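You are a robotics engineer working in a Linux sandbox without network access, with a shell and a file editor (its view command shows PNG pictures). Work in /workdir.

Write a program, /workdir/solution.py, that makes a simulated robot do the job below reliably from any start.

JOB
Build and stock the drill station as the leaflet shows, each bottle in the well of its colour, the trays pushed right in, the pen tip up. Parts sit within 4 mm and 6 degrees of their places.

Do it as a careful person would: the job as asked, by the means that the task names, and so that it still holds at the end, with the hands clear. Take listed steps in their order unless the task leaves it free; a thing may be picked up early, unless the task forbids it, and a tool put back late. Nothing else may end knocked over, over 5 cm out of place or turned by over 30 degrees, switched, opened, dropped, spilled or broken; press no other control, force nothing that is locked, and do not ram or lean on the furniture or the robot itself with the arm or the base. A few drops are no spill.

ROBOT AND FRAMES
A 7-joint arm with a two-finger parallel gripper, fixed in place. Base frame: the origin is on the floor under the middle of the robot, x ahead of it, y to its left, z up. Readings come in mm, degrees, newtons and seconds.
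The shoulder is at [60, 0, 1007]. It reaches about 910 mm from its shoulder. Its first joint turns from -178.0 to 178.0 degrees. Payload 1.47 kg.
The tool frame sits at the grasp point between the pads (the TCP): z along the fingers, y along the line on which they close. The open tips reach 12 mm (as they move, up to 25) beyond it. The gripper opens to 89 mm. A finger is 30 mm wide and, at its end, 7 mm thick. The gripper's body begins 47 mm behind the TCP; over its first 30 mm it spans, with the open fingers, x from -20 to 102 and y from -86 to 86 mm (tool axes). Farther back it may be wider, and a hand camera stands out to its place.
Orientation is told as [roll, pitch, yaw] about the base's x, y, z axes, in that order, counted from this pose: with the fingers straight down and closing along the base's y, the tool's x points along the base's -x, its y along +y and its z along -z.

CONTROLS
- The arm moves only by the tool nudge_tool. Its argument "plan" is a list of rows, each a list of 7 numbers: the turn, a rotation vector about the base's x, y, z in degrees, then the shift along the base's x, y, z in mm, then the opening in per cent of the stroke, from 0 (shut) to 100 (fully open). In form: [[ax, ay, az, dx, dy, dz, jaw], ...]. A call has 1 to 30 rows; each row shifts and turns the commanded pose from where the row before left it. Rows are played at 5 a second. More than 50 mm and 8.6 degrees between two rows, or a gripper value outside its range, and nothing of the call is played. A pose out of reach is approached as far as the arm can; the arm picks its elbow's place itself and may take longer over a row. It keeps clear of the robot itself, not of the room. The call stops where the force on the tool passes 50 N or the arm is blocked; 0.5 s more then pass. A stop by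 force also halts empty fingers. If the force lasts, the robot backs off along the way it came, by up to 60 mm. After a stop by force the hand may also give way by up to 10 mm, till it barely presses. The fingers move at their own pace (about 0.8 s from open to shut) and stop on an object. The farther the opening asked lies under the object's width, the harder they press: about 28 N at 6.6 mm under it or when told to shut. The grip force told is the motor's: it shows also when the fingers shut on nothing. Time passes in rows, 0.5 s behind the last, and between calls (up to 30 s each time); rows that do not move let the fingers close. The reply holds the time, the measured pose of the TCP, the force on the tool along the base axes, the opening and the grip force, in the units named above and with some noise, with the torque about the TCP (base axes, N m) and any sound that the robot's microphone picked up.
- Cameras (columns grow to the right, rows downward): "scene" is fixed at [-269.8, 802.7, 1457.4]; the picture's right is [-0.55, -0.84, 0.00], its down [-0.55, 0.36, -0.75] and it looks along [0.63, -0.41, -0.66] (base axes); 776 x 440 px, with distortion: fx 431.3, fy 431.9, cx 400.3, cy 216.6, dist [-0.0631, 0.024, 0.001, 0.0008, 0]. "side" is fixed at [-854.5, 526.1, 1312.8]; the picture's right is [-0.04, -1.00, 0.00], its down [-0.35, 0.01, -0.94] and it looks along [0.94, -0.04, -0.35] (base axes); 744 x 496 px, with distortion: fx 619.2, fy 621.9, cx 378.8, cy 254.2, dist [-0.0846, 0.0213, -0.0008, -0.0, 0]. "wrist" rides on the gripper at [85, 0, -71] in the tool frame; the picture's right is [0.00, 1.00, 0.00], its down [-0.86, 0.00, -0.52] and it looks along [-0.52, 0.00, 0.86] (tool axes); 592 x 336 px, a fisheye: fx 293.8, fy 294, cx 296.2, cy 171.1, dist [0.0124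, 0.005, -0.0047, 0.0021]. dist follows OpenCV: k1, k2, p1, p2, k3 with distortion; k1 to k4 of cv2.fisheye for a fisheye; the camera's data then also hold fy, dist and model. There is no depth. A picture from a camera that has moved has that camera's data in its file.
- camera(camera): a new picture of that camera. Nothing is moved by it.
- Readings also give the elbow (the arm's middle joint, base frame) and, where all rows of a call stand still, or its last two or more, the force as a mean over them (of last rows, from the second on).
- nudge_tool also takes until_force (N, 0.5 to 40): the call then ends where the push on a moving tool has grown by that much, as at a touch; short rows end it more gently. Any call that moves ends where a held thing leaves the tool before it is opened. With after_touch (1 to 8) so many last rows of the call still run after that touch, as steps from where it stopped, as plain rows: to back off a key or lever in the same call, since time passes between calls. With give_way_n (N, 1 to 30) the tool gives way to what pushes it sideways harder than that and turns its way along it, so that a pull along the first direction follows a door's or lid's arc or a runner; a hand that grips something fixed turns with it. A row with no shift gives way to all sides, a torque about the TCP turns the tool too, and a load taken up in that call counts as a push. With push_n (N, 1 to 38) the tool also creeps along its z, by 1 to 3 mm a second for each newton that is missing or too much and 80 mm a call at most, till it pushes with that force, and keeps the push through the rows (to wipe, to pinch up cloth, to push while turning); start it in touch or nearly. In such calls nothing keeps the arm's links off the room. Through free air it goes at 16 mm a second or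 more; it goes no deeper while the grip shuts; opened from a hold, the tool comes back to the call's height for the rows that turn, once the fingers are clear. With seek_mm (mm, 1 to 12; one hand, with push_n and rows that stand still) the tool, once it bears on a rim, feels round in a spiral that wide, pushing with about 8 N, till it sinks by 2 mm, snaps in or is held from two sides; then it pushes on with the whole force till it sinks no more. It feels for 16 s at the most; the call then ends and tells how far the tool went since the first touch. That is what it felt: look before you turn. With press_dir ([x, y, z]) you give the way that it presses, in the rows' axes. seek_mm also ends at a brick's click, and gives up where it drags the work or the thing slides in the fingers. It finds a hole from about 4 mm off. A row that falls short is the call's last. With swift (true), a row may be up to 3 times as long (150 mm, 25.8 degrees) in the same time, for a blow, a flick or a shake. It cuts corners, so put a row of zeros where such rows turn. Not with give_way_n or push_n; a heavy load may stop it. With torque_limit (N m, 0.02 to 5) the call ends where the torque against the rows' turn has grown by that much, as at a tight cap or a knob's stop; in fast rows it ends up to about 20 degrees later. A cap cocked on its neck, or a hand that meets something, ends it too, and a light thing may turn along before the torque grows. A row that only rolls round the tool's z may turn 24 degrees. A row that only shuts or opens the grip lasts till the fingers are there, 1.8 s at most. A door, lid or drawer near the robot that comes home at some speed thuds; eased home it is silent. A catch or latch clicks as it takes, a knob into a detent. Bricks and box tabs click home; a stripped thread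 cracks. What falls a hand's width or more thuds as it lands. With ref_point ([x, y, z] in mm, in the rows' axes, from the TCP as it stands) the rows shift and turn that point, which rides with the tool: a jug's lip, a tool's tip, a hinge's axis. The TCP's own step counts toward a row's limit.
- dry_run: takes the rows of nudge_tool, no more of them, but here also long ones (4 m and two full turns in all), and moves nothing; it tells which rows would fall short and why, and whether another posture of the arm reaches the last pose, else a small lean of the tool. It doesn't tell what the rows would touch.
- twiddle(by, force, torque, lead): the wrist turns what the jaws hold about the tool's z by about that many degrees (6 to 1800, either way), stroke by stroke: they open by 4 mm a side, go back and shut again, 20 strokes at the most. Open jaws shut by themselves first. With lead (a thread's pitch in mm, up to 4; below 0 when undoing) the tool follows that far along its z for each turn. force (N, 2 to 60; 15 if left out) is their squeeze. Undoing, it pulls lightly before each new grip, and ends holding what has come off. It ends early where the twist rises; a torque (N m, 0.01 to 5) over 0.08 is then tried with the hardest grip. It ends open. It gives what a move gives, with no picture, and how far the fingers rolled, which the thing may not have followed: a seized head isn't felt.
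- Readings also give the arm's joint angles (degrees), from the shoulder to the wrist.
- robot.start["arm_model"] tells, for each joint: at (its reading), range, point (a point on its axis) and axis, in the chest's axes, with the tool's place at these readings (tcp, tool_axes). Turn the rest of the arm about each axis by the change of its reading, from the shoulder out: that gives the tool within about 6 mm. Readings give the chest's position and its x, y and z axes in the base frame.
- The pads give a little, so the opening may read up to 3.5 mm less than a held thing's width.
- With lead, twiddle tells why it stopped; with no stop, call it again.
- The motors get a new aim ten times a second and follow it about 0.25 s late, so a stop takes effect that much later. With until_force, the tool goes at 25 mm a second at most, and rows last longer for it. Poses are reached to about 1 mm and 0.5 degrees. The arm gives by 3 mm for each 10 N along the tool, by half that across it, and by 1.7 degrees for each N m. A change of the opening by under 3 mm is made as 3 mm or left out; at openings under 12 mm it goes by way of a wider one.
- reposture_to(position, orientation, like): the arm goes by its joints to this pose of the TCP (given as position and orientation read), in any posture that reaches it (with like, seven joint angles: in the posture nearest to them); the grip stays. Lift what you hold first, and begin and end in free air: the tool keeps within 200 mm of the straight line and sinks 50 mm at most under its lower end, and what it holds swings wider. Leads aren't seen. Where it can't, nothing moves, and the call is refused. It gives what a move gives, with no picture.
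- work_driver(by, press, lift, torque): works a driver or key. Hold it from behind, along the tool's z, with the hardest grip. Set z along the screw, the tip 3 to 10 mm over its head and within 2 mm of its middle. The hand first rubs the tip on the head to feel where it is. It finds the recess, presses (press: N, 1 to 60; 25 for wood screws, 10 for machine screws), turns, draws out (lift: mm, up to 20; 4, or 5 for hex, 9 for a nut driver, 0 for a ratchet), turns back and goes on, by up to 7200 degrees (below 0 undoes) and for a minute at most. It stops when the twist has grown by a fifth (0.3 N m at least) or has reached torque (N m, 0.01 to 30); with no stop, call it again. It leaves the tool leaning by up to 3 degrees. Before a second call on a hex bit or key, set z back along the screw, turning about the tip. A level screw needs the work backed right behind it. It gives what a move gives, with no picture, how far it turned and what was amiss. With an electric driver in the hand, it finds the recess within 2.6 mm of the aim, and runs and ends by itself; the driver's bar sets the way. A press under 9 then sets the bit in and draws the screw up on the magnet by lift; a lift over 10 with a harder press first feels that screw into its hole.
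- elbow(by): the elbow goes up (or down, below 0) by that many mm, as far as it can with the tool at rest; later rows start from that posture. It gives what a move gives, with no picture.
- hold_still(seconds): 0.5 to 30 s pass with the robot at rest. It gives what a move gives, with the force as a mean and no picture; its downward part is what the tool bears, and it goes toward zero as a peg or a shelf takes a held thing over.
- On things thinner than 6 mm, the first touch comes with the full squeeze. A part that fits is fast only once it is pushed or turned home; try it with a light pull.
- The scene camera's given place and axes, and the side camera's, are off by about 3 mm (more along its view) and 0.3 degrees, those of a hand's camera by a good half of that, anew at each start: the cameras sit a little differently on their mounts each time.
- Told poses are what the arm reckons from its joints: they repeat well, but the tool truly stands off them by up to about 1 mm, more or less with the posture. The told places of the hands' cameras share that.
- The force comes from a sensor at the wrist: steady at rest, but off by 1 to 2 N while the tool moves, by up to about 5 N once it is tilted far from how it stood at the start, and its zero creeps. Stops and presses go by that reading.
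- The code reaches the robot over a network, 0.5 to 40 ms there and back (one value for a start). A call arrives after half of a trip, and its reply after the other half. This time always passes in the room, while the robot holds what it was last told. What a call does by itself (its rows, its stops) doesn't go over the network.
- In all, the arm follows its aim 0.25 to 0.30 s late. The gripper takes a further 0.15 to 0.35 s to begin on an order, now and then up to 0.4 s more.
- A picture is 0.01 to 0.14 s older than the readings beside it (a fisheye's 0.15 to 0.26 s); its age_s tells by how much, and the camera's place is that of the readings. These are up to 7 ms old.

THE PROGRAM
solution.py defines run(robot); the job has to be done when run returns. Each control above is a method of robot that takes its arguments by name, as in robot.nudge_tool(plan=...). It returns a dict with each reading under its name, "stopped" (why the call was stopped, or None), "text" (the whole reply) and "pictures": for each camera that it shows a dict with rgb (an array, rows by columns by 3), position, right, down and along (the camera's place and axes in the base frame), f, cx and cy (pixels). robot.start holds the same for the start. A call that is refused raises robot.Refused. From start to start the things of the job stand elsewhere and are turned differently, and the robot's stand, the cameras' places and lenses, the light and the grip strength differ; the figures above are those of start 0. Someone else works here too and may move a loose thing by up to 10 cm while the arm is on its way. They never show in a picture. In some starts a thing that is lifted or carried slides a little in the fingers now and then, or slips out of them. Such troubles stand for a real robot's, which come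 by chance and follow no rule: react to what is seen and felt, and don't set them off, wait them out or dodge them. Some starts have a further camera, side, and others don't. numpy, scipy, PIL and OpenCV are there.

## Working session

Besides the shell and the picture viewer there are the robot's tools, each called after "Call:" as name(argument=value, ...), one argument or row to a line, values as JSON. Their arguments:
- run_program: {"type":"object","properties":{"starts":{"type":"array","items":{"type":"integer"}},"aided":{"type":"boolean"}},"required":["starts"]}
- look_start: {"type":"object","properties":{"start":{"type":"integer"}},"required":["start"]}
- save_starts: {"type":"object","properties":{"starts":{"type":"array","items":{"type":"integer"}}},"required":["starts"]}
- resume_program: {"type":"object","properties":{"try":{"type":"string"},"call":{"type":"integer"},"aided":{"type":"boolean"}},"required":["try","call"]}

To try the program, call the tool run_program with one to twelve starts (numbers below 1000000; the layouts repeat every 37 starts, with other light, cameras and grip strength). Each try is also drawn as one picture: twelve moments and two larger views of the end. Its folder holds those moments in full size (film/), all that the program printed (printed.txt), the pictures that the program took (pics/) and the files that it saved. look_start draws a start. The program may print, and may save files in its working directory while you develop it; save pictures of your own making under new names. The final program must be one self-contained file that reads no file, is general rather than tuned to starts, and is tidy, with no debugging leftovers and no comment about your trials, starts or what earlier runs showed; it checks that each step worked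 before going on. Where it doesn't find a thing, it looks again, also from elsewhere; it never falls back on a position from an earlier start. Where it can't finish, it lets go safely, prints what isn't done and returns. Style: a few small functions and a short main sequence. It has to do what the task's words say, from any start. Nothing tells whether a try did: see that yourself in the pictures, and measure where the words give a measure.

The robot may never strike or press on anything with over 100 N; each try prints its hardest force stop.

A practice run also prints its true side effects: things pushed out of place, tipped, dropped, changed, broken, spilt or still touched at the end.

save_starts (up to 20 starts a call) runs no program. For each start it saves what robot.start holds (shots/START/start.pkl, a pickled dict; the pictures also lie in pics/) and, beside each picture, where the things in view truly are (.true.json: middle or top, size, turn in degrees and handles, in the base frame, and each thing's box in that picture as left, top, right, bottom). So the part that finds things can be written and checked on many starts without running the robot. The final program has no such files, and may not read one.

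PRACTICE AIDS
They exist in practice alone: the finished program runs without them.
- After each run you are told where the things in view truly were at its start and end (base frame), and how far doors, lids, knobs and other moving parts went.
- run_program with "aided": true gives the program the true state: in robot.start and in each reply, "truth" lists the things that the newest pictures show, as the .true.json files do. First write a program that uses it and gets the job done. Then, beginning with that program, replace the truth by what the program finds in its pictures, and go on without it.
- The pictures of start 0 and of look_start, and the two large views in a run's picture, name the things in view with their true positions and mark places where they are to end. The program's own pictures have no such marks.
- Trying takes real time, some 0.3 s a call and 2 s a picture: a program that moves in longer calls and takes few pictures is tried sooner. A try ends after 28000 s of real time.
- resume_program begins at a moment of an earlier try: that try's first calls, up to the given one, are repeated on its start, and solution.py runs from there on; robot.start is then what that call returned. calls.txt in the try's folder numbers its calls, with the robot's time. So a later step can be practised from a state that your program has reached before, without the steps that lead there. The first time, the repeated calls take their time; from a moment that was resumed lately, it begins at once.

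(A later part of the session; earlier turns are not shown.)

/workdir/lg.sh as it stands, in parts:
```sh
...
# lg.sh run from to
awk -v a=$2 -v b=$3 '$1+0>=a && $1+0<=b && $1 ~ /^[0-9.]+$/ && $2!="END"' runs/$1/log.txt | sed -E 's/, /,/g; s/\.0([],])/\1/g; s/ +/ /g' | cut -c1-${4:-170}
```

Call:
run_program(
  starts=[37,39,40,42,44,45,46,47,49,50,51,52],
  aided=true,
)

```text
start 37: the program ran to its end; ended at 1141 s after 917 calls; force stops 0; side effects: none; picture: runs/027_start37/film.png
truly, at the start (base frame, mm): station base middle [447.0, 462.0, 751.0], turned -40.0 degrees; railed tower side middle [642.0, 334.0, 806.0], turned -45.0 degrees; railed tower side middle [684.0, 291.0, 806.0], turned -45.0 degrees; tower back middle [732.0, 244.0, 801.0], turned -45.0 degrees; tower roof middle [503.0, 152.0, 756.0], turned -132.0 degrees; blue tower tray middle [301.0, 622.0, 752.0], turned -51.0 degrees; pink tower tray middle [125.0, 593.0, 752.0], turned -51.0 degrees; yellow tower tray middle [308.0, 731.0, 752.0], turned -50.0 degrees; teal tower tray middle [180.0, 524.0, 752.0], turned -51.0 degrees; red drill bottle middle [92.0, 666.0, 771.0], turned 132.0 degrees; orange drill bottle middle [652.0, 91.0, 771.0], turned -45.0 degrees; yellow drill bottle middle [213.0, 766.0, 771.0], turned -51.0 degrees; green drill bottle middle [608.0, 134.0, 771.0], turned -45.0 degrees; teal drill bottle middle [49.0, 635.0, 771.0], turned -51.0 degrees; blue drill bottle middle [783.0, 134.0, 754.0], turned 52.0 degrees; purple drill bottle middle [654.0, 180.0, 771.0], turned -45.0 degrees
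truly, at the end (base frame, mm): station base middle [447.0, 462.0, 751.0], turned -40.0 degrees; railed tower side middle [419.0, 476.0, 806.0], turned -40.0 degrees; railed tower side middle [465.0, 437.0, 806.0], turned 141.0 degrees; tower back middle [476.0, 498.0, 802.0], turned -39.0 degrees; tower roof middle [442.0, 457.0, 866.0], turned -40.0 degrees; blue tower tray middle [434.0, 447.0, 779.0], turned -40.0 degrees; pink tower tray middle [437.0, 448.0, 800.0], turned -39.0 degrees; yellow tower tray middle [435.0, 449.0, 821.0], turned -40.0 degrees; teal tower tray middle [436.0, 449.0, 842.0], turned -39.0 degrees; red drill bottle middle [356.0, 541.0, 771.0], turned -142.0 degrees; orange drill bottle middle [390.0, 512.0, 771.0], turned 56.0 degrees; yellow drill bottle middle [508.0, 415.0, 771.0], turned -6.0 degrees; green drill bottle middle [542.0, 388.0, 771.0], turned 47.0 degrees; teal drill bottle middle [326.0, 506.0, 771.0], turned -78.0 degrees; blue drill bottle middle [361.0, 477.0, 771.0], turned -180.0 degrees; purple drill bottle middle [479.0, 381.0, 771.0], turned 60.0 degrees
not done: nothing

start 39: the program ran to its end; ended at 1158 s after 936 calls; force stops 0; side effects: none; picture: runs/027_start39/film.png
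truly, at the start (base frame, mm): station base middle [495.0, -55.0, 751.0], turned -90.0 degrees; railed tower side middle [536.0, -258.0, 806.0], turned -88.0 degrees; railed tower side middle [539.0, -318.0, 806.0], turned -88.0 degrees; tower back middle [542.0, -385.0, 801.0], turned -88.0 degrees; tower roof middle [402.0, -289.0, 756.0], turned -88.0 degrees; blue tower tray middle [561.0, 164.0, 752.0], turned 108.0 degrees; pink tower tray middle [362.0, 245.0, 752.0], turned -85.0 degrees; yellow tower tray middle [517.0, 257.0, 752.0], turned -85.0 degrees; teal tower tray middle [305.0, 109.0, 751.0], turned -74.0 degrees; red drill bottle middle [412.0, 344.0, 771.0], turned -116.0 degrees; orange drill bottle middle [405.0, -470.0, 771.0], turned -116.0 degrees; yellow drill bottle middle [532.0, 339.0, 771.0], turned -85.0 degrees; green drill bottle middle [376.0, -382.0, 771.0], turned -88.0 degrees; teal drill bottle middle [351.0, 335.0, 771.0], turned -90.0 degrees; blue drill bottle middle [478.0, -467.0, 771.0], turned 28.0 degrees; purple drill bottle middle [429.0, -407.0, 771.0], turned 26.0 degrees
truly, at the end (base frame, mm): station base middle [495.0, -55.0, 751.0], turned -90.0 degrees; railed tower side middle [487.0, -25.0, 806.0], turned -90.0 degrees; railed tower side middle [487.0, -85.0, 806.0], turned 90.0 degrees; tower back middle [541.0, -55.0, 802.0], turned -90.0 degrees; tower roof middle [487.0, -55.0, 866.0], turned 90.0 degrees; blue tower tray middle [476.0, -55.0, 779.0], turned -90.0 degrees; pink tower tray middle [478.0, -54.0, 800.0], turned -90.0 degrees; yellow tower tray middle [478.0, -55.0, 821.0], turned -90.0 degrees; teal tower tray middle [478.0, -55.0, 842.0], turned -90.0 degrees; red drill bottle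 middle [497.0, 66.0, 771.0], turned 169.0 degrees; orange drill bottle middle [498.0, 21.0, 771.0], turned -108.0 degrees; yellow drill bottle middle [498.0, -131.0, 771.0], turned 171.0 degrees; green drill bottle middle [498.0, -176.0, 771.0], turned -98.0 degrees; teal drill bottle middle [453.0, 66.0, 771.0], turned -134.0 degrees; blue drill bottle middle [453.0, 21.0, 771.0], turned 76.0 degrees; purple drill bottle middle [452.0, -131.0, 771.0], turned 56.0 degrees
the blue tray has shifted in the fingers
the blue tray does not go in
the blue tray does not go in
the blue tray does not go in
the pink tray has shifted in the fingers
not done: nothing

start 40: the program ran to its end; ended at 1211 s after 941 calls; force stops 0; side effects: none; picture: runs/027_start40/film.png
truly, at the start (base frame, mm): station base middle [436.0, 483.0, 751.0], turned -43.0 degrees; railed tower side middle [607.0, 369.0, 806.0], turned -45.0 degrees; railed tower side middle [649.0, 327.0, 806.0], turned -45.0 degrees; tower back middle [697.0, 279.0, 801.0], turned -45.0 degrees; tower roof middle [529.0, 256.0, 756.0], turned -45.0 degrees; blue tower tray middle [291.0, 654.0, 752.0], turned -45.0 degrees; pink tower tray middle [119.0, 607.0, 752.0], turned -45.0 degrees; yellow tower tray middle [257.0, 766.0, 752.0], turned -63.0 degrees; teal tower tray middle [181.0, 544.0, 752.0], turned -45.0 degrees; red drill bottle middle [88.0, 689.0, 771.0], turned -45.0 degrees; orange drill bottle middle [665.0, 88.0, 754.0], turned -134.0 degrees; yellow drill bottle middle [177.0, 810.0, 771.0], turned 108.0 degrees; green drill bottle middle [546.0, 113.0, 771.0], turned -89.0 degrees; teal drill bottle middle [11.0, 648.0, 771.0], turned 44.0 degrees;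 blue drill bottle middle [756.0, 176.0, 754.0], turned 50.0 degrees; purple drill bottle middle [614.0, 200.0, 771.0], turned -117.0 degrees
truly, at the end (base frame, mm): station base middle [436.0, 483.0, 751.0], turned -43.0 degrees; railed tower side middle [409.0, 498.0, 806.0], turned -43.0 degrees; railed tower side middle [453.0, 457.0, 806.0], turned 137.0 degrees; tower back middle [469.0, 517.0, 802.0], turned 137.0 degrees; tower roof middle [432.0, 478.0, 866.0], turned -43.0 degrees; blue tower tray middle [424.0, 471.0, 779.0], turned -43.0 degrees; pink tower tray middle [425.0, 471.0, 800.0], turned -43.0 degrees; yellow tower tray middle [425.0, 470.0, 821.0], turned -43.0 degrees; teal tower tray middle [424.0, 470.0, 842.0], turned -43.0 degrees; red drill bottle middle [350.0, 568.0, 771.0], turned -76.0 degrees; orange drill bottle middle [382.0, 537.0, 771.0], turned -9.0 degrees; yellow drill bottle middle [493.0, 433.0, 771.0], turned -10.0 degrees; green drill bottle middle [526.0, 402.0, 771.0], turned -122.0 degrees; teal drill bottle middle [319.0, 535.0, 771.0], turned 14.0 degrees; blue drill bottle middle [351.0, 504.0, 771.0], turned 165.0 degrees; purple drill bottle middle [463.0, 401.0, 771.0], turned -90.0 degrees
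not done: nothing

start 42: the program ran to its end; ended at 1352 s after 1080 calls; force stops 0; side effects: none; picture: runs/027_start42/film.png
truly, at the start (base frame, mm): station base middle [308.0, 447.0, 751.0], turned -46.0 degrees; railed tower side middle [505.0, 342.0, 806.0], turned -45.0 degrees; railed tower side middle [548.0, 300.0, 806.0], turned -45.0 degrees; tower back middle [595.0, 252.0, 801.0], turned -45.0 degrees; tower roof middle [357.0, 170.0, 756.0], turned -75.0 degrees; blue tower tray middle [185.0, 619.0, 752.0], turned -45.0 degrees; pink tower tray middle [13.0, 571.0, 752.0], turned -45.0 degrees; yellow tower tray middle [147.0, 745.0, 752.0], turned -133.0 degrees; teal tower tray middle [61.0, 465.0, 752.0], turned -86.0 degrees; red drill bottle middle [-98.0, 677.0, 754.0], turned -134.0 degrees; orange drill bottle middle [496.0, 36.0, 771.0], turned 65.0 degrees; yellow drill bottle middle [47.0, 756.0, 771.0], turned -62.0 degrees; green drill bottle middle [487.0, 154.0, 771.0], turned 22.0 degrees; teal drill bottle middle [-62.0, 582.0, 771.0], turned 36.0 degrees; blue drill bottle middle [565.0, 165.0, 771.0], turned 166.0 degrees; purple drill bottle middle [518.0, 189.0, 771.0], turned -45.0 degrees
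truly, at the end (base frame, mm): station base middle [308.0, 447.0, 751.0], turned -46.0 degrees; railed tower side middle [281.0, 463.0, 806.0], turned -46.0 degrees; railed tower side middle [323.0, 420.0, 806.0], turned 134.0 degrees; tower back middle [340.0, 479.0, 802.0], turned -46.0 degrees; tower roof middle [302.0, 442.0, 866.0], turned -46.0 degrees; blue tower tray middle [294.0, 435.0, 779.0], turned -46.0 degrees; pink tower tray middle [294.0, 435.0, 800.0], turned -46.0 degrees; yellow tower tray middle [294.0, 435.0, 821.0], turned -45.0 degrees; teal tower tray middle [295.0, 436.0, 842.0], turned -46.0 degrees; red drill bottle middle [225.0, 535.0, 771.0], turned 100.0 degrees; orange drill bottle middle [256.0, 503.0, 771.0], turned 37.0 degrees; yellow drill bottle middle [363.0, 395.0, 771.0], turned 140.0 degrees; green drill bottle middle [393.0, 362.0, 771.0], turned -67.0 degrees; teal drill bottle middle [193.0, 504.0, 771.0], turned 95.0 degrees; blue drill bottle middle [224.0, 472.0, 771.0], turned -122.0 degrees; purple drill bottle middle [331.0, 363.0, 771.0], turned -16.0 degrees
the yellow bottle slipped out of the fingers
the roof has shifted in the fingers
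the pink tray slipped out of the fingers
the yellow tray has shifted in the fingers
not done: nothing

start 44: the program ran to its end; ended at 1343 s after 987 calls; force stops 0; side effects: none; picture: runs/027_start44/film.png
truly, at the start (base frame, mm): station base middle [353.0, 431.0, 751.0], turned -49.0 degrees; railed tower side middle [547.0, 314.0, 806.0], turned -45.0 degrees; railed tower side middle [589.0, 272.0, 806.0], turned -45.0 degrees; tower back middle [636.0, 224.0, 801.0], turned -45.0 degrees; tower roof middle [469.0, 202.0, 756.0], turned -45.0 degrees; blue tower tray middle [217.0, 598.0, 752.0], turned -42.0 degrees; pink tower tray middle [48.0, 540.0, 752.0], turned -42.0 degrees; yellow tower tray middle [163.0, 684.0, 752.0], turned -45.0 degrees; teal tower tray middle [122.0, 402.0, 750.0], turned -129.0 degrees; red drill bottle middle [3.0, 627.0, 771.0], turned -43.0 degrees; orange drill bottle middle [592.0, 21.0, 754.0], turned -133.0 degrees; yellow drill bottle middle [100.0, 757.0, 771.0], turned -21.0 degrees; green drill bottle middle [514.0, 134.0, 771.0], turned 46.0 degrees; teal drill bottle middle [-57.0, 590.0, 771.0], turned -69.0 degrees; blue drill bottle middle [666.0, 84.0, 754.0], turned 39.0 degrees; purple drill bottle middle [590.0, 132.0, 771.0], turned -176.0 degrees
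truly, at the end (base frame, mm): station base middle [353.0, 431.0, 751.0], turned -49.0 degrees; railed tower side middle [327.0, 449.0, 806.0], turned -49.0 degrees; railed tower side middle [368.0, 404.0, 806.0], turned 132.0 degrees; tower back middle [388.0, 462.0, 802.0], turned -49.0 degrees; tower roof middle [348.0, 426.0, 866.0], turned -49.0 degrees; blue tower tray middle [341.0, 419.0, 779.0], turned -48.0 degrees; pink tower tray middle [339.0, 420.0, 800.0], turned -49.0 degrees; yellow tower tray middle [340.0, 420.0, 821.0], turned -48.0 degrees; teal tower tray middle [339.0, 419.0, 842.0], turned -49.0 degrees; red drill bottle middle [275.0, 523.0, 771.0], turned -87.0 degrees; orange drill bottle middle [305.0, 489.0, 771.0], turned -22.0 degrees; yellow drill bottle middle [405.0, 376.0, 771.0], turned -76.0 degrees; green drill bottle middle [435.0, 343.0, 771.0], turned -2.0 degrees; teal drill bottle middle [241.0, 494.0, 771.0], turned -130.0 degrees; blue drill bottle middle [270.0, 460.0, 771.0], turned -172.0 degrees; purple drill bottle middle [372.0, 346.0, 771.0], turned -141.0 degrees
the right side slipped out of the fingers
the teal tray slipped out of the fingers
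the teal tray slipped out of the fingers
not done: nothing

start 45: the program ran to its end; ended at 1037 s after 828 calls; force stops 0; side effects: none; picture: runs/027_start45/film.png
truly, at the start (base frame, mm): station base middle [389.0, 382.0, 751.0], turned -45.0 degrees; railed tower side middle [586.0, 270.0, 806.0], turned -49.0 degrees; railed tower side middle [625.0, 224.0, 806.0], turned -49.0 degrees; tower back middle [669.0, 174.0, 801.0], turned -49.0 degrees; tower roof middle [500.0, 163.0, 756.0], turned -49.0 degrees; blue tower tray middle [279.0, 555.0, 752.0], turned -48.0 degrees; pink tower tray middle [104.0, 518.0, 752.0], turned -48.0 degrees; yellow tower tray middle [220.0, 621.0, 752.0], turned -48.0 degrees; teal tower tray middle [129.0, 398.0, 752.0], turned 75.0 degrees; red drill bottle middle [74.0, 612.0, 771.0], turned 32.0 degrees; orange drill bottle middle [571.0, 59.0, 771.0], turned 33.0 degrees; yellow drill bottle middle [165.0, 737.0, 771.0], turned 28.0 degrees; green drill bottle middle [480.0, 46.0, 771.0], turned 144.0 degrees; teal drill bottle middle [-12.0, 578.0, 771.0], turned 78.0 degrees; blue drill bottle middle [627.0, 69.0, 771.0], turned -49.0 degrees; purple drill bottle middle [586.0, 116.0, 771.0], turned -49.0 degrees
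truly, at the end (base frame, mm): station base middle [389.0, 382.0, 751.0], turned -45.0 degrees; railed tower side middle [362.0, 398.0, 806.0], turned -45.0 degrees; railed tower side middle [405.0, 355.0, 806.0], turned 135.0 degrees; tower back middle [422.0, 415.0, 802.0], turned -45.0 degrees; tower roof middle [384.0, 377.0, 866.0], turned -45.0 degrees; blue tower tray middle [376.0, 370.0, 779.0], turned -45.0 degrees; pink tower tray middle [376.0, 370.0, 800.0], turned -45.0 degrees; yellow tower tray middle [377.0, 368.0, 821.0], turned -45.0 degrees; teal tower tray middle [376.0, 370.0, 842.0], turned -45.0 degrees; red drill bottle middle [305.0, 468.0, 771.0], turned -74.0 degrees; orange drill bottle middle [337.0, 437.0, 771.0], turned 3.0 degrees; yellow drill bottle middle [444.0, 329.0, 771.0], turned -2.0 degrees; green drill bottle middle [476.0, 298.0, 771.0], turned 103.0 degrees; teal drill bottle middle [273.0, 438.0, 771.0], turned 33.0 degrees; blue drill bottle middle [305.0, 406.0, 771.0], turned -1.0 degrees; purple drill bottle middle [413.0, 298.0, 771.0], turned -7.0 degrees
the blue bottle is not where it was
not done: nothing

start 46: the program ran to its end; ended at 1068 s after 875 calls; force stops 0; side effects: none; picture: runs/027_start46/film.png
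truly, at the start (base frame, mm): station base middle [484.0, 38.0, 751.0], turned -97.0 degrees; railed tower side middle [540.0, -168.0, 806.0], turned -90.0 degrees; railed tower side middle [540.0, -228.0, 806.0], turned -90.0 degrees; tower back middle [540.0, -295.0, 801.0], turned -90.0 degrees; tower roof middle [405.0, -193.0, 756.0], turned -90.0 degrees; blue tower tray middle [544.0, 243.0, 752.0], turned -92.0 degrees; pink tower tray middle [392.0, 336.0, 752.0], turned -92.0 degrees; yellow tower tray middle [547.0, 331.0, 752.0], turned -92.0 degrees; teal tower tray middle [334.0, 229.0, 752.0], turned -178.0 degrees; red drill bottle middle [421.0, 426.0, 771.0], turned 52.0 degrees; orange drill bottle middle [423.0, -296.0, 771.0], turned -1.0 degrees; yellow drill bottle middle [587.0, 447.0, 771.0], turned -115.0 degrees; green drill bottle middle [318.0, -195.0, 771.0], turned -47.0 degrees; teal drill bottle middle [361.0, 417.0, 771.0], turned -92.0 degrees; blue drill bottle middle [440.0, -347.0, 771.0], turned -90.0 degrees; purple drill bottle middle [481.0, -273.0, 771.0], turned -47.0 degrees
truly, at the end (base frame, mm): station base middle [484.0, 38.0, 751.0], turned -97.0 degrees; railed tower side middle [480.0, 68.0, 806.0], turned -97.0 degrees; railed tower side middle [473.0, 8.0, 806.0], turned 83.0 degrees; tower back middle [529.0, 32.0, 802.0], turned -97.0 degrees; tower roof middle [477.0, 39.0, 866.0], turned -97.0 degrees; blue tower tray middle [464.0, 39.0, 779.0], turned -97.0 degrees; pink tower tray middle [466.0, 39.0, 800.0], turned -96.0 degrees; yellow tower tray middle [466.0, 40.0, 821.0], turned -96.0 degrees; teal tower tray middle [466.0, 40.0, 842.0], turned -97.0 degrees; red drill bottle middle [501.0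, 157.0, 771.0], turned 94.0 degrees; orange drill bottle middle [495.0, 113.0, 771.0], turned 11.0 degrees; yellow drill bottle middle [477.0, -38.0, 771.0], turned -162.0 degrees; green drill bottle middle [471.0, -83.0, 771.0], turned 13.0 degrees; teal drill bottle middle [457.0, 163.0, 771.0], turned -123.0 degrees; blue drill bottle middle [450.0, 118.0, 771.0], turned -17.0 degrees; purple drill bottle middle [433.0, -32.0, 771.0], turned 123.0 degrees
the pink tray has shifted in the fingers
not done: nothing

start 47: the program ran to its end; ended at 1147 s after 927 calls; force stops 0; side effects: none; picture: runs/027_start47/film.png
truly, at the start (base frame, mm): station base middle [358.0, 416.0, 751.0], turned -55.0 degrees; railed tower side middle [541.0, 304.0, 806.0], turned -45.0 degrees; railed tower side middle [583.0, 261.0, 806.0], turned -45.0 degrees; tower back middle [630.0, 213.0, 801.0], turned -45.0 degrees; tower roof middle [462.0, 191.0, 756.0], turned -45.0 degrees; blue tower tray middle [231.0, 614.0, 752.0], turned -42.0 degrees; pink tower tray middle [48.0, 529.0, 752.0], turned -40.0 degrees; yellow tower tray middle [148.0, 648.0, 752.0], turned -40.0 degrees; teal tower tray middle [116.0, 473.0, 752.0], turned -40.0 degrees; red drill bottle middle [11.0, 609.0, 771.0], turned -40.0 degrees; orange drill bottle middle [547.0, 70.0, 771.0], turned 155.0 degrees; yellow drill bottle middle [127.0, 735.0, 771.0], turned -95.0 degrees; green drill bottle middle [491.0, 109.0, 771.0], turned -21.0 degrees; teal drill bottle middle [-64.0, 630.0, 754.0], turned 48.0 degrees; blue drill bottle middle [628.0, 102.0, 771.0], turned 77.0 degrees; purple drill bottle middle [557.0, 132.0, 771.0], turned -150.0 degrees
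truly, at the end (base frame, mm): station base middle [358.0, 416.0, 751.0], turned -55.0 degrees; railed tower side middle [335.0, 436.0, 806.0], turned -55.0 degrees; railed tower side middle [369.0, 386.0, 806.0], turned 125.0 degrees; tower back middle [395.0, 441.0, 801.0], turned -56.0 degrees; tower roof middle [352.0, 412.0, 866.0], turned -55.0 degrees; blue tower tray middle [344.0, 405.0, 779.0], turned -56.0 degrees; pink tower tray middle [343.0, 405.0, 800.0], turned -56.0 degrees; yellow tower tray middle [344.0, 404.0, 821.0], turned -55.0 degrees; teal tower tray middle [344.0, 405.0, 842.0], turned -56.0 degrees; red drill bottle middle [291.0, 515.0, 771.0], turned 18.0 degrees; orange drill bottle middle [317.0, 479.0, 771.0], turned -103.0 degrees; yellow drill bottle middle [404.0, 354.0, 771.0], turned -35.0 degrees; green drill bottle middle [429.0, 318.0, 771.0], turned 79.0 degrees; teal drill bottle middle [254.0, 490.0, 771.0], turned -112.0 degrees; blue drill bottle middle [281.0, 454.0, 771.0], turned -162.0 degrees; purple drill bottle middle [367.0, 329.0, 771.0], turned -89.0 degrees
the teal tray slipped out of the fingers
not done: nothing

start 49: the program ran to its end; ended at 1252 s after 959 calls; force stops 0; side effects: none; picture: runs/027_start49/film.png
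truly, at the start (base frame, mm): station base middle [465.0, 389.0, 751.0], turned -45.0 degrees; railed tower side middle [642.0, 263.0, 806.0], turned -45.0 degrees; railed tower side middle [684.0, 221.0, 806.0], turned -45.0 degrees; tower back middle [732.0, 173.0, 801.0], turned -45.0 degrees; tower roof middle [564.0, 150.0, 756.0], turned -45.0 degrees; blue tower tray middle [342.0, 569.0, 752.0], turned -42.0 degrees; pink tower tray middle [173.0, 513.0, 752.0], turned -42.0 degrees; yellow tower tray middle [276.0, 628.0, 752.0], turned -42.0 degrees; teal tower tray middle [246.0, 373.0, 749.0], turned -32.0 degrees; red drill bottle middle [87.0, 643.0, 754.0], turned -139.0 degrees; orange drill bottle middle [735.0, 17.0, 754.0], turned 56.0 degrees; yellow drill bottle middle [226.0, 734.0, 771.0], turned -157.0 degrees; green drill bottle middle [618.0, 45.0, 771.0], turned -177.0 degrees; teal drill bottle middle [121.0, 543.0, 771.0], turned 152.0 degrees; blue drill bottle middle [756.0, 41.0, 754.0], turned 46.0 degrees; purple drill bottle middle [654.0, 110.0, 771.0], turned -45.0 degrees
truly, at the end (base frame, mm): station base middle [465.0, 389.0, 751.0], turned -45.0 degrees; railed tower side middle [438.0, 405.0, 806.0], turned -45.0 degrees; railed tower side middle [481.0, 362.0, 806.0], turned 135.0 degrees; tower back middle [497.0, 421.0, 801.0], turned -44.0 degrees; tower roof middle [460.0, 383.0, 866.0], turned -44.0 degrees; blue tower tray middle [453.0, 375.0, 779.0], turned -44.0 degrees; pink tower tray middle [453.0, 375.0, 800.0], turned -45.0 degrees; yellow tower tray middle [453.0, 375.0, 821.0], turned -44.0 degrees; teal tower tray middle [453.0, 375.0, 842.0], turned -45.0 degrees; red drill bottle middle [380.0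, 475.0, 771.0], turned 41.0 degrees; orange drill bottle middle [412.0, 444.0, 771.0], turned 34.0 degrees; yellow drill bottle middle [521.0, 337.0, 771.0], turned 156.0 degrees; green drill bottle middle [553.0, 305.0, 771.0], turned 151.0 degrees; teal drill bottle middle [349.0, 444.0, 771.0], turned 125.0 degrees; blue drill bottle middle [381.0, 411.0, 771.0], turned 99.0 degrees; purple drill bottle middle [490.0, 305.0, 771.0], turned -29.0 degrees
the right side has shifted in the fingers
not done: nothing

start 50: the program ran to its end; ended at 1018 s after 841 calls; force stops 0; side effects: none; picture: runs/027_start50/film.png
truly, at the start (base frame, mm): station base middle [318.0, 453.0, 751.0], turned -45.0 degrees; railed tower side middle [512.0, 342.0, 806.0], turned -46.0 degrees; railed tower side middle [554.0, 299.0, 806.0], turned -46.0 degrees; tower back middle [601.0, 251.0, 801.0], turned -46.0 degrees; tower roof middle [433.0, 230.0, 756.0], turned -46.0 degrees; blue tower tray middle [194.0, 643.0, 752.0], turned -39.0 degrees; pink tower tray middle [29.0, 577.0, 752.0], turned -39.0 degrees; yellow tower tray middle [125.0, 698.0, 752.0], turned -39.0 degrees; teal tower tray middle [129.0, 431.0, 749.0], turned 29.0 degrees; red drill bottle middle [-20.0, 678.0, 771.0], turned -149.0 degrees; orange drill bottle middle [495.0, 63.0, 771.0], turned -160.0 degrees; yellow drill bottle middle [77.0, 765.0, 771.0], turned -39.0 degrees; green drill bottle middle [414.0, 127.0, 771.0], turned -75.0 degrees; teal drill bottle middle [-77.0, 607.0, 771.0], turned -148.0 degrees; blue drill bottle middle [593.0, 171.0, 771.0], turned 78.0 degrees; purple drill bottle middle [522.0, 188.0, 771.0], turned -46.0 degrees
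truly, at the end (base frame, mm): station base middle [318.0, 453.0, 751.0], turned -45.0 degrees; railed tower side middle [291.0, 469.0, 806.0], turned -45.0 degrees; railed tower side middle [334.0, 426.0, 806.0], turned 135.0 degrees; tower back middle [352.0, 486.0, 802.0], turned -45.0 degrees; tower roof middle [313.0, 447.0, 866.0], turned -45.0 degrees; blue tower tray middle [305.0, 441.0, 779.0], turned -45.0 degrees; pink tower tray middle [305.0, 439.0, 800.0], turned -45.0 degrees; yellow tower tray middle [305.0, 440.0, 821.0], turned -45.0 degrees; teal tower tray middle [305.0, 439.0, 842.0], turned -45.0 degrees; red drill bottle middle [235.0, 540.0, 771.0], turned -152.0 degrees; orange drill bottle middle [265.0, 508.0, 771.0], turned -143.0 degrees; yellow drill bottle middle [374.0, 401.0, 771.0], turned -162.0 degrees; green drill bottle middle [405.0, 369.0, 771.0], turned -103.0 degrees; teal drill bottle middle [203.0, 508.0, 771.0], turned 167.0 degrees; blue drill bottle middle [234.0, 476.0, 771.0], turned 137.0 degrees; purple drill bottle middle [342.0, 369.0, 771.0], turned -17.0 degrees
the teal tray has shifted in the fingers
not done: nothing

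start 51: the program ran to its end; ended at 1158 s after 940 calls; force stops 0; side effects: none; picture: runs/027_start51/film.png
truly, at the start (base frame, mm): station base middle [493.0, 426.0, 751.0], turned -44.0 degrees; railed tower side middle [677.0, 307.0, 806.0], turned -43.0 degrees; railed tower side middle [721.0, 266.0, 806.0], turned -43.0 degrees; tower back middle [770.0, 220.0, 801.0], turned -43.0 degrees; tower roof middle [571.0, 168.0, 756.0], turned -71.0 degrees; blue tower tray middle [375.0, 612.0, 752.0], turned -42.0 degrees; pink tower tray middle [206.0, 556.0, 752.0], turned -42.0 degrees; yellow tower tray middle [299.0, 691.0, 752.0], turned 141.0 degrees; teal tower tray middle [276.0, 421.0, 750.0], turned -37.0 degrees; red drill bottle middle [165.0, 619.0, 771.0], turned 53.0 degrees; orange drill bottle middle [710.0, 84.0, 771.0], turned 22.0 degrees; yellow drill bottle middle [256.0, 771.0, 771.0], turned 43.0 degrees; green drill bottle middle [625.0, 84.0, 771.0], turned -156.0 degrees; teal drill bottle middle [108.0, 606.0, 771.0], turned -45.0 degrees; blue drill bottle middle [766.0, 130.0, 771.0], turned 46.0 degrees; purple drill bottle middle [729.0, 165.0, 771.0], turned 66.0 degrees
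truly, at the end (base frame, mm): station base middle [493.0, 426.0, 751.0], turned -44.0 degrees; railed tower side middle [466.0, 441.0, 806.0], turned -44.0 degrees; railed tower side middle [509.0, 399.0, 806.0], turned 136.0 degrees; tower back middle [526.0, 460.0, 802.0], turned -44.0 degrees; tower roof middle [488.0, 420.0, 866.0], turned -44.0 degrees; blue tower tray middle [481.0, 414.0, 779.0], turned -44.0 degrees; pink tower tray middle [481.0, 413.0, 800.0], turned -44.0 degrees; yellow tower tray middle [481.0, 412.0, 821.0], turned -44.0 degrees; teal tower tray middle [480.0, 412.0, 842.0], turned -45.0 degrees; red drill bottle middle [408.0, 512.0, 771.0], turned 32.0 degrees; orange drill bottle middle [439.0, 480.0, 771.0], turned 37.0 degrees; yellow drill bottle middle [549.0, 375.0, 771.0], turned 105.0 degrees; green drill bottle middle [582.0, 343.0, 771.0], turned 175.0 degrees; teal drill bottle middle [376.0, 479.0, 771.0], turned -74.0 degrees; blue drill bottle middle [408.0, 448.0, 771.0], turned 138.0 degrees; purple drill bottle middle [518.0, 342.0, 771.0], turned 49.0 degrees
the pink bottle is not where it was
the yellow tray has shifted in the fingers
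not done: nothing

start 52: the program ran to its end; ended at 1794 s after 1252 calls; force stops 0; side effects: none; picture: runs/027_start52/film.png
truly, at the start (base frame, mm): station base middle [421.0, 427.0, 751.0], turned -45.0 degrees; railed tower side middle [607.0, 298.0, 806.0], turned -45.0 degrees; railed tower side middle [649.0, 256.0, 806.0], turned -45.0 degrees; tower back middle [697.0, 209.0, 801.0], turned -45.0 degrees; tower roof middle [529.0, 185.0, 756.0], turned -45.0 degrees; blue tower tray middle [327.0, 615.0, 752.0], turned -44.0 degrees; pink tower tray middle [156.0, 566.0, 752.0], turned -44.0 degrees; yellow tower tray middle [264.0, 677.0, 752.0], turned -44.0 degrees; teal tower tray middle [245.0, 424.0, 750.0], turned 34.0 degrees; red drill bottle middle [91.0, 665.0, 771.0], turned -74.0 degrees; orange drill bottle middle [630.0, 29.0, 771.0], turned -98.0 degrees; yellow drill bottle middle [175.0, 803.0, 754.0], turned 41.0 degrees; green drill bottle middle [573.0, 99.0, 771.0], turned -45.0 degrees; teal drill bottle middle [75.0, 598.0, 771.0], turned -44.0 degrees; blue drill bottle middle [689.0, 106.0, 771.0], turned -30.0 degrees; purple drill bottle middle [619.0, 145.0, 771.0], turned -45.0 degrees
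truly, at the end (base frame, mm): station base middle [423.0, 424.0, 751.0], turned -45.0 degrees; railed tower side middle [439.0, 397.0, 806.0], turned 135.0 degrees; railed tower side middle [397.0, 440.0, 806.0], turned -45.0 degrees; tower back middle [456.0, 456.0, 802.0], turned -45.0 degrees; tower roof middle [418.0, 419.0, 866.0], turned -45.0 degrees; blue tower tray middle [410.0, 411.0, 779.0], turned -45.0 degrees; pink tower tray middle [411.0, 412.0, 800.0], turned -45.0 degrees; yellow tower tray middle [411.0, 411.0, 821.0], turned -45.0 degrees; teal tower tray middle [410.0, 411.0, 842.0], turned -45.0 degrees; red drill bottle middle [340.0, 512.0, 771.0], turned 176.0 degrees; orange drill bottle middle [371.0, 480.0, 771.0], turned -117.0 degrees; yellow drill bottle middle [478.0, 372.0, 771.0], turned -132.0 degrees; green drill bottle middle [510.0, 340.0, 771.0], turned -90.0 degrees; teal drill bottle middle [307.0, 479.0, 771.0], turned -80.0 degrees; blue drill bottle middle [340.0, 447.0, 771.0], turned -16.0 degrees; purple drill bottle middle [447.0, 340.0, 771.0], turned -20.0 degrees
the teal bottle is not where it was
the purple bottle is not where it was
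the pink bottle is not where it was
the left side slipped out of the fingers
the blue tray is not where it was
the pink tray is not where it was
the pink tray slipped out of the fingers
the yellow tray is not where it was
the teal tray has shifted in the fingers
the teal tray has shifted in the fingers
not done: nothing
```

```bash
cd /workdir; grep -E "SETBACK|ONWARD|RAKE|PLAN|INSERT.*False|MISFIT.*None|search|fit take" runs/027_start52/log.txt | sed -n '18,200p' | sed -E 's/, /,/g; s/\.0([],])/\1/g; s/ +/ /g' | cut -c1-125
```

```text
 38.7 search purple bottle 9 ([338.8,-62.3,-16],'yaw 1 tilt 0.0 score 0.77')
 38.7 search pink bottle 9 ([-357,45.5,-16],'yaw -179 tilt 0.0 score 0.80')
 38.7 search wax pot 9 ([368.2,-187.7,-16],'yaw -1 tilt 0.0 score 0.79')
 38.7 search pen 9 ([409.7,37.2,-0.3],'yaw -177 tilt 0.0 score 0.68')
 38.7 PLAN red bottle lean 0/0 cost 2.5 w 28.6 [87,44,-0,66,-0,70,41] [62,26,-0,95,-0,59,121]
 73.7 fit take red bottle pic 9 score 0.77 d [-0,-0.5,0] [-0,-0,0.4]
 80.7 fit take red bottle pic 10 score 0.81 d [0.1,-0.1,0.1] [-0,0,1.5]
 119.4 PLAN orange bottle lean 0/0 cost 0.8 w 28.6 [3,23,0,99,-0,58,44] [57,24,-0,99,-0,58,117]
 126.1 fit take orange bottle pic 14 score 0.84 d [-0.2,0.1,0] [-0,-0,-0.1]
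 132.4 fit take orange bottle pic 15 score 0.83 d [-0.1,-0,0.1] [-0,-0,-0.5]
 179.5 PLAN none yellow bottle
 179.5 RAKE yellow bottle [-490.6,112.6,7.8] -1.5 [38.6,-10.6,-0]
 238.6 search yellow bottle 3 ([-387.9,89.3,-7.7],'yaw -183 tilt 90.0 score 0.71')
 238.6 PLAN none yellow bottle
 238.6 RAKE yellow bottle [-420.7,94.1,37.5] 1.2 [5,-19.4,-0]
 297.0 search yellow bottle 3 ([-388.7,78.5,-7.7],'yaw -182 tilt 90.0 score 0.70')
 297.0 PLAN none yellow bottle
 297.0 RAKE yellow bottle [-421.5,82.9,37.5] 1.2 [5,-19.4,-0]
 354.4 search yellow bottle 3 ([-389.1,70.1,-7.7],'yaw -182 tilt 90.0 score 0.69')
 354.4 PLAN none yellow bottle
 354.4 RAKE yellow bottle [-421.9,74.2,37.5] 1.2 [5,-19.4,-0]
 410.8 search yellow bottle 3 ([-389.6,62.7,-7.7],'yaw -181 tilt 90.0 score 0.74')
 410.8 PLAN none yellow bottle
 410.8 RAKE yellow bottle [-429.1,54.2,31.9] 1.2 [5,-19.4,-0]
 468.9 search yellow bottle 3 ([-390.1,56.7,-7.7],'yaw -181 tilt 90.0 score 0.72')
 468.9 PLAN none yellow bottle
 468.9 RAKE yellow bottle [-429.4,48.4,31.9] 1.2 [5,-19.4,-0]
 527.4 search yellow bottle 3 ([-390.5,51.3,-7.7],'yaw -181 tilt 90.0 score 0.71')
 527.4 PLAN yellow bottle PARK[8,-95,-8]up0.0 lean 45/0 cost 18.5 w 50.7 [103,48,-22,82,-40,25,82] [46,5,1,130,-0,45,-148]
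 560.7 fit take yellow bottle pic 37 score 0.70 d [-0.6,-0.8,-0.1] [-0,0,0.4]
 565.7 fit take yellow bottle pic 38 score 0.69 d [0.3,-0.1,-0.1] [-0,0,-0.5]
 614.4 search yellow bottle 3 ([7.8,-95.3,-7.7],'yaw -31 tilt 90.0 score 0.70')
 614.4 PLAN yellow bottle lean 35/55 cost 13.4 w 28.6 [33,1,0,141,56,41,64] [84,26,-21,134,65,-36,-18]
 624.0 fit take yellow bottle pic 43 score 0.72 d [0.2,-0.6,-0.1] [-0,-0,0.1]
 628.9 fit take yellow bottle pic 44 score 0.73 d [-0.3,0.3,0.1] [-0,-0,0.3]
 686.6 PLAN green bottle lean 0/0 cost 0.7 w 28.6 [11,14,0,112,-0,54,41] [37,22,-0,101,-0,57,112]
 693.7 fit take green bottle pic 48 score 0.80 d [-0.7,0.3,0.1] [0,-0,-0.4]
 698.5 fit take green bottle pic 49 score 0.78 d [0.5,0,0] [-0,-0,1.3]
 740.3 PLAN teal bottle lean 0/0 cost 0.5 w 28.6 [89,29,-0,91,-0,60,43] [63,18,0,107,-0,55,48]
 747.7 fit take teal bottle pic 53 score 0.10 d [0.8,-1.3,0] [0,0,0]
 747.7 SETBACK the teal bottle is not where it was
 761.1 search teal bottle 3 ([-356.8,-122.7,-16],'yaw 0 tilt 0.0 score 0.85')
 761.1 PLAN teal bottle lean 0/0 cost 0.5 w 28.6 [88,27,0,93,-0,60,42] [63,18,0,107,-0,55,48]
 768.0 fit take teal bottle pic 57 score 0.78 d [0,-0.1,0.1] [-0,-0,0.1]
 772.8 fit take teal bottle pic 58 score 0.81 d [0,-0.1,0.1] [-0,-0,1.4]
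 810.3 PLAN blue bottle lean 0/0 cost 3.2 w 28.6 [10,37,-0,78,-0,65,23] [58,16,0,110,-0,54,58]
 818.0 fit take blue bottle pic 62 score 0.83 d [-0,-0.3,0] [0,-0,-0.2]
 825.1 fit take blue bottle pic 63 score 0.83 d [-0,0,0.1] [0,0,-0.9]
 874.2 PLAN purple bottle lean 0/0 cost 0.6 w 28.6 [15,24,0,97,-0,58,43] [41,13,0,113,-0,53,27]
 881.4 fit take purple bottle pic 67 score 0.80 d [-0.4,0.1,0.1] [0,0,-0.7]
 889.4 fit take purple bottle pic 68 score 0.01 d [2.7,-0.3,-0.1] [0,0,0]
 889.4 SETBACK the purple bottle is not where it was
 906.0 search purple bottle 3 ([352.9,-119,-16],'yaw -1 tilt 0.0 score 0.84')
 906.0 PLAN purple bottle lean 0/0 cost 0.4 w 28.6 [10,17,0,108,-0,55,26] [41,13,0,113,-0,53,27]
 911.9 fit take purple bottle pic 72 score 0.83 d [0.6,0.2,0] [0,-0,-0.5]
 917.4 fit take purple bottle pic 73 score 0.84 d [-0.3,0,0] [0,-0,-0.4]
 952.5 PLAN pink bottle lean 15/15 cost 6.8 w 28.6 [77,43,1,72,4,50,-15] [29,9,3,122,18,42,-71]
 959.2 fit take pink bottle pic 77 score 0.14 d [-1,-1.2,-0] [0,-0,0.3]
 959.2 SETBACK the pink bottle is not where it was
 973.4 search pink bottle 3 ([-340.4,42.7,-16],'yaw -184 tilt 0.0 score 0.66')
 973.4 PLAN pink bottle lean 15/15 cost 6.5 w 28.6 [75,41,2,75,7,51,-29] [29,9,3,122,18,42,-71]
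 982.4 fit take pink bottle pic 81 score 0.84 d [-0.1,-0.1,0.1] [0,0,-0.3]
 987.9 fit take pink bottle pic 82 score 0.82 d [0.2,-0.1,0.1] [0,-0,0.8]
1031.1 PLAN left side lean 0/0 cost 0.8 w 8.0 [24,37,-0,74,-0,69,-21] [53,19,0,102,-0,59,8]
1037.0 fit take left side pic 86 score 0.85 d [0.2,0.5,0] [-0,0,-0]
1040.7 fit take left side pic 87 score 0.91 d [0.1,-0.2,0.2] [0,0,0]
1050.4 SETBACK the left side slipped out of the fingers
1063.5 search left side 3 ([275.1,41.4,-0.2],'yaw -0 tilt 0.0 score 0.72')
1063.5 PLAN left side lean 0/0 cost 0.8 w 8.0 [24,37,-0,74,-0,69,-21] [53,19,0,102,-0,59,8]
1069.6 fit take left side pic 91 score 0.86 d [0.2,0.4,-0] [-0,0,0.1]
1075.2 fit take left side pic 92 score 0.89 d [0.1,-0,0] [0,0,-0]
1119.2 PLAN right side lean 0/0 cost 4.1 w 8.0 [61,41,-47,80,30,72,147] [46,18,0,103,-0,59,1]
1126.1 fit take right side pic 96 score 0.85 d [0.1,-0.4,-0] [-0,0,0.2]
1131.5 fit take right side pic 97 score 0.85 d [-0.1,0.5,-0.1] [-0,0,0]
1171.2 PLAN back lean 0/0 cost 3.3 w 6.0 [18,45,-0,59,-0,76,63] [49,26,-0,77,-0,77,94]
1178.3 fit take back pic 101 score 0.90 d [-0.2,-0,-0.1] [-0,0,0.2]
1182.8 fit take back pic 102 score 0.90 d [0,0.3,-0] [0,-0,-0.1]
1223.2 PLAN roof lean 0/0 cost 2.3 w 44.0 [22,17,0,119,-0,43,-38] [49,17,0,101,-0,63,-10]
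1229.8 fit take roof pic 106 score 0.92 d [0.2,0.3,0.2] [-0,0,0]
1235.0 fit take roof pic 107 score 0.89 d [-0,-0.2,0.2] [0,-0,0]
1268.5 PLAN blue tray lean 15/15 cost 11.3 w 13.8 [73,29,-3,107,-9,31,32] [52,-26,1,154,-3,37,10]
1274.9 fit take blue tray pic 111 score 0.13 d [-1.5,-0.8,-0] [0,-0,1.9]
1274.9 SETBACK the blue tray is not where it was
1289.9 search blue tray 3 ([-179.6,118.1,-16],'yaw -2 tilt 0.0 score 0.89')
1289.9 PLAN blue tray lean 15/15 cost 11.7 w 13.8 [71,23,-3,109,-10,34,34] [52,-26,1,154,-3,37,10]
1297.8 fit take blue tray pic 115 score 0.95 d [-0.2,-0.3,0.4] [0,-0,0.1]
1304.0 fit take blue tray pic 116 score 0.96 d [-0,-0,0.5] [-0,0,-0]
1353.5 PLAN pink tray lean 15/15 cost 7.5 w 13.8 [91,16,-5,126,-18,28,56] [51,-26,1,154,-3,37,9]
1359.6 fit take pink tray pic 120 score 0.13 d [-0.3,0.7,-0] [-0,0,-3.1]
1359.6 SETBACK the pink tray is not where it was
1375.9 search pink tray 3 ([-273.2,-32.6,-16],'yaw -2 tilt 0.0 score 0.84')
1375.9 PLAN pink tray lean 15/15 cost 7.5 w 13.8 [90,15,-5,127,-20,28,60] [51,-26,1,154,-3,37,9]
1383.6 fit take pink tray pic 124 score 0.75 d [-0.1,-0.5,0.9] [-0,0,-0.1]
1386.5 fit take pink tray pic 125 score 0.75 d [0.2,-0,0.4] [-0,0,0]
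1396.6 SETBACK the pink tray slipped out of the fingers
1412.6 search pink tray 3 ([-272.9,-36.7,-16],'yaw -2 tilt 0.0 score 0.87')
1412.6 PLAN pink tray lean 15/15 cost 7.6 w 13.8 [91,15,-5,128,-20,28,61] [51,-26,1,154,-3,37,9]
1419.9 fit take pink tray pic 129 score 0.79 d [0,-0.3,0.8] [-0,0,-0]
1422.9 fit take pink tray pic 130 score 0.83 d [0,-0.2,0.1] [-0,-0,-0]
1476.8 PLAN yellow tray lean 15/15 cost 7.1 w 13.8 [80,35,-3,94,-10,38,39] [51,-25,1,154,-3,36,9]
1483.8 fit take yellow tray pic 134 score 0.14 d [0.8,-0.2,0] [-0,0,-2.6]
1483.8 SETBACK the yellow tray is not where it was
1498.9 search yellow tray 3 ([-267.8,121.8,-16],'yaw -2 tilt 0.0 score 0.92')
1498.9 PLAN yellow tray lean 15/15 cost 7.0 w 13.8 [79,34,-3,98,-11,36,42] [51,-25,1,154,-3,36,9]
1506.9 fit take yellow tray pic 138 score 0.88 d [-0.4,-0.4,0.8] [-0,0,0]
1509.9 fit take yellow tray pic 139 score 0.85 d [-0.2,0.2,0.3] [-0,0,0]
1564.8 PLAN teal tray PARK[30,-135,-17]up1.0 lean 4/0 cost 2.4 w 56.0 [65,10,1,129,6,40,-62] [40,-1,0,135,-0,46,-95]
1574.8 fit take teal tray pic 143 score 0.24 d [-0.2,-1.9,0.1] [-0,0,-1]
1578.4 fit take teal tray pic 144 score 0.24 d [-0.5,-0.9,-0.1] [0,-0,1]
1595.9 SETBACK the teal tray has shifted in the fingers
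1598.6 ONWARD PARK [30.2,-135,-17] lean 0
1622.8 search teal tray 3 ([30,-135.1,-22],'yaw -270 tilt 0.0 score 0.81')
1622.8 PLAN teal tray lean 15/15 cost 10.9 w 13.8 [23,9,2,130,19,48,-124] [51,-25,1,155,-3,35,10]
1633.4 fit take teal tray pic 150 score 0.99 d [0.4,-0,0.5] [-0,-0,-0]
1637.0 fit take teal tray pic 151 score 0.99 d [0.1,0.1,0.3] [0,-0,0]
1663.1 SETBACK the teal tray has shifted in the fingers
1665.2 ONWARD final [0,41,73] lean 19
1695.5 PLAN pen lean 15/15 cost 4.1 w 13.4 [10,38,2,75,10,55,-42] [33,34,1,78,13,75,-120]
1702.8 fit take pen pic 157 score 0.59 d [-0.1,-0.3,-0] [-0,0,0.5]
1710.0 fit take pen pic 158 score 0.71 d [0.2,-0,0] [-0,0,-0.4]
1746.4 PLAN wax pot lean 0/0 cost 2.3 w 32.4 [4,14,0,121,-0,45,20] [50,16,0,99,-0,65,20]
1753.2 fit take wax pot pic 162 score 0.86 d [-0.5,0.2,-0.2] [0,-0,1.1]
1757.0 fit take wax pot pic 163 score 0.84 d [-0,-0.2,-0] [-0,0,-0.2]
```

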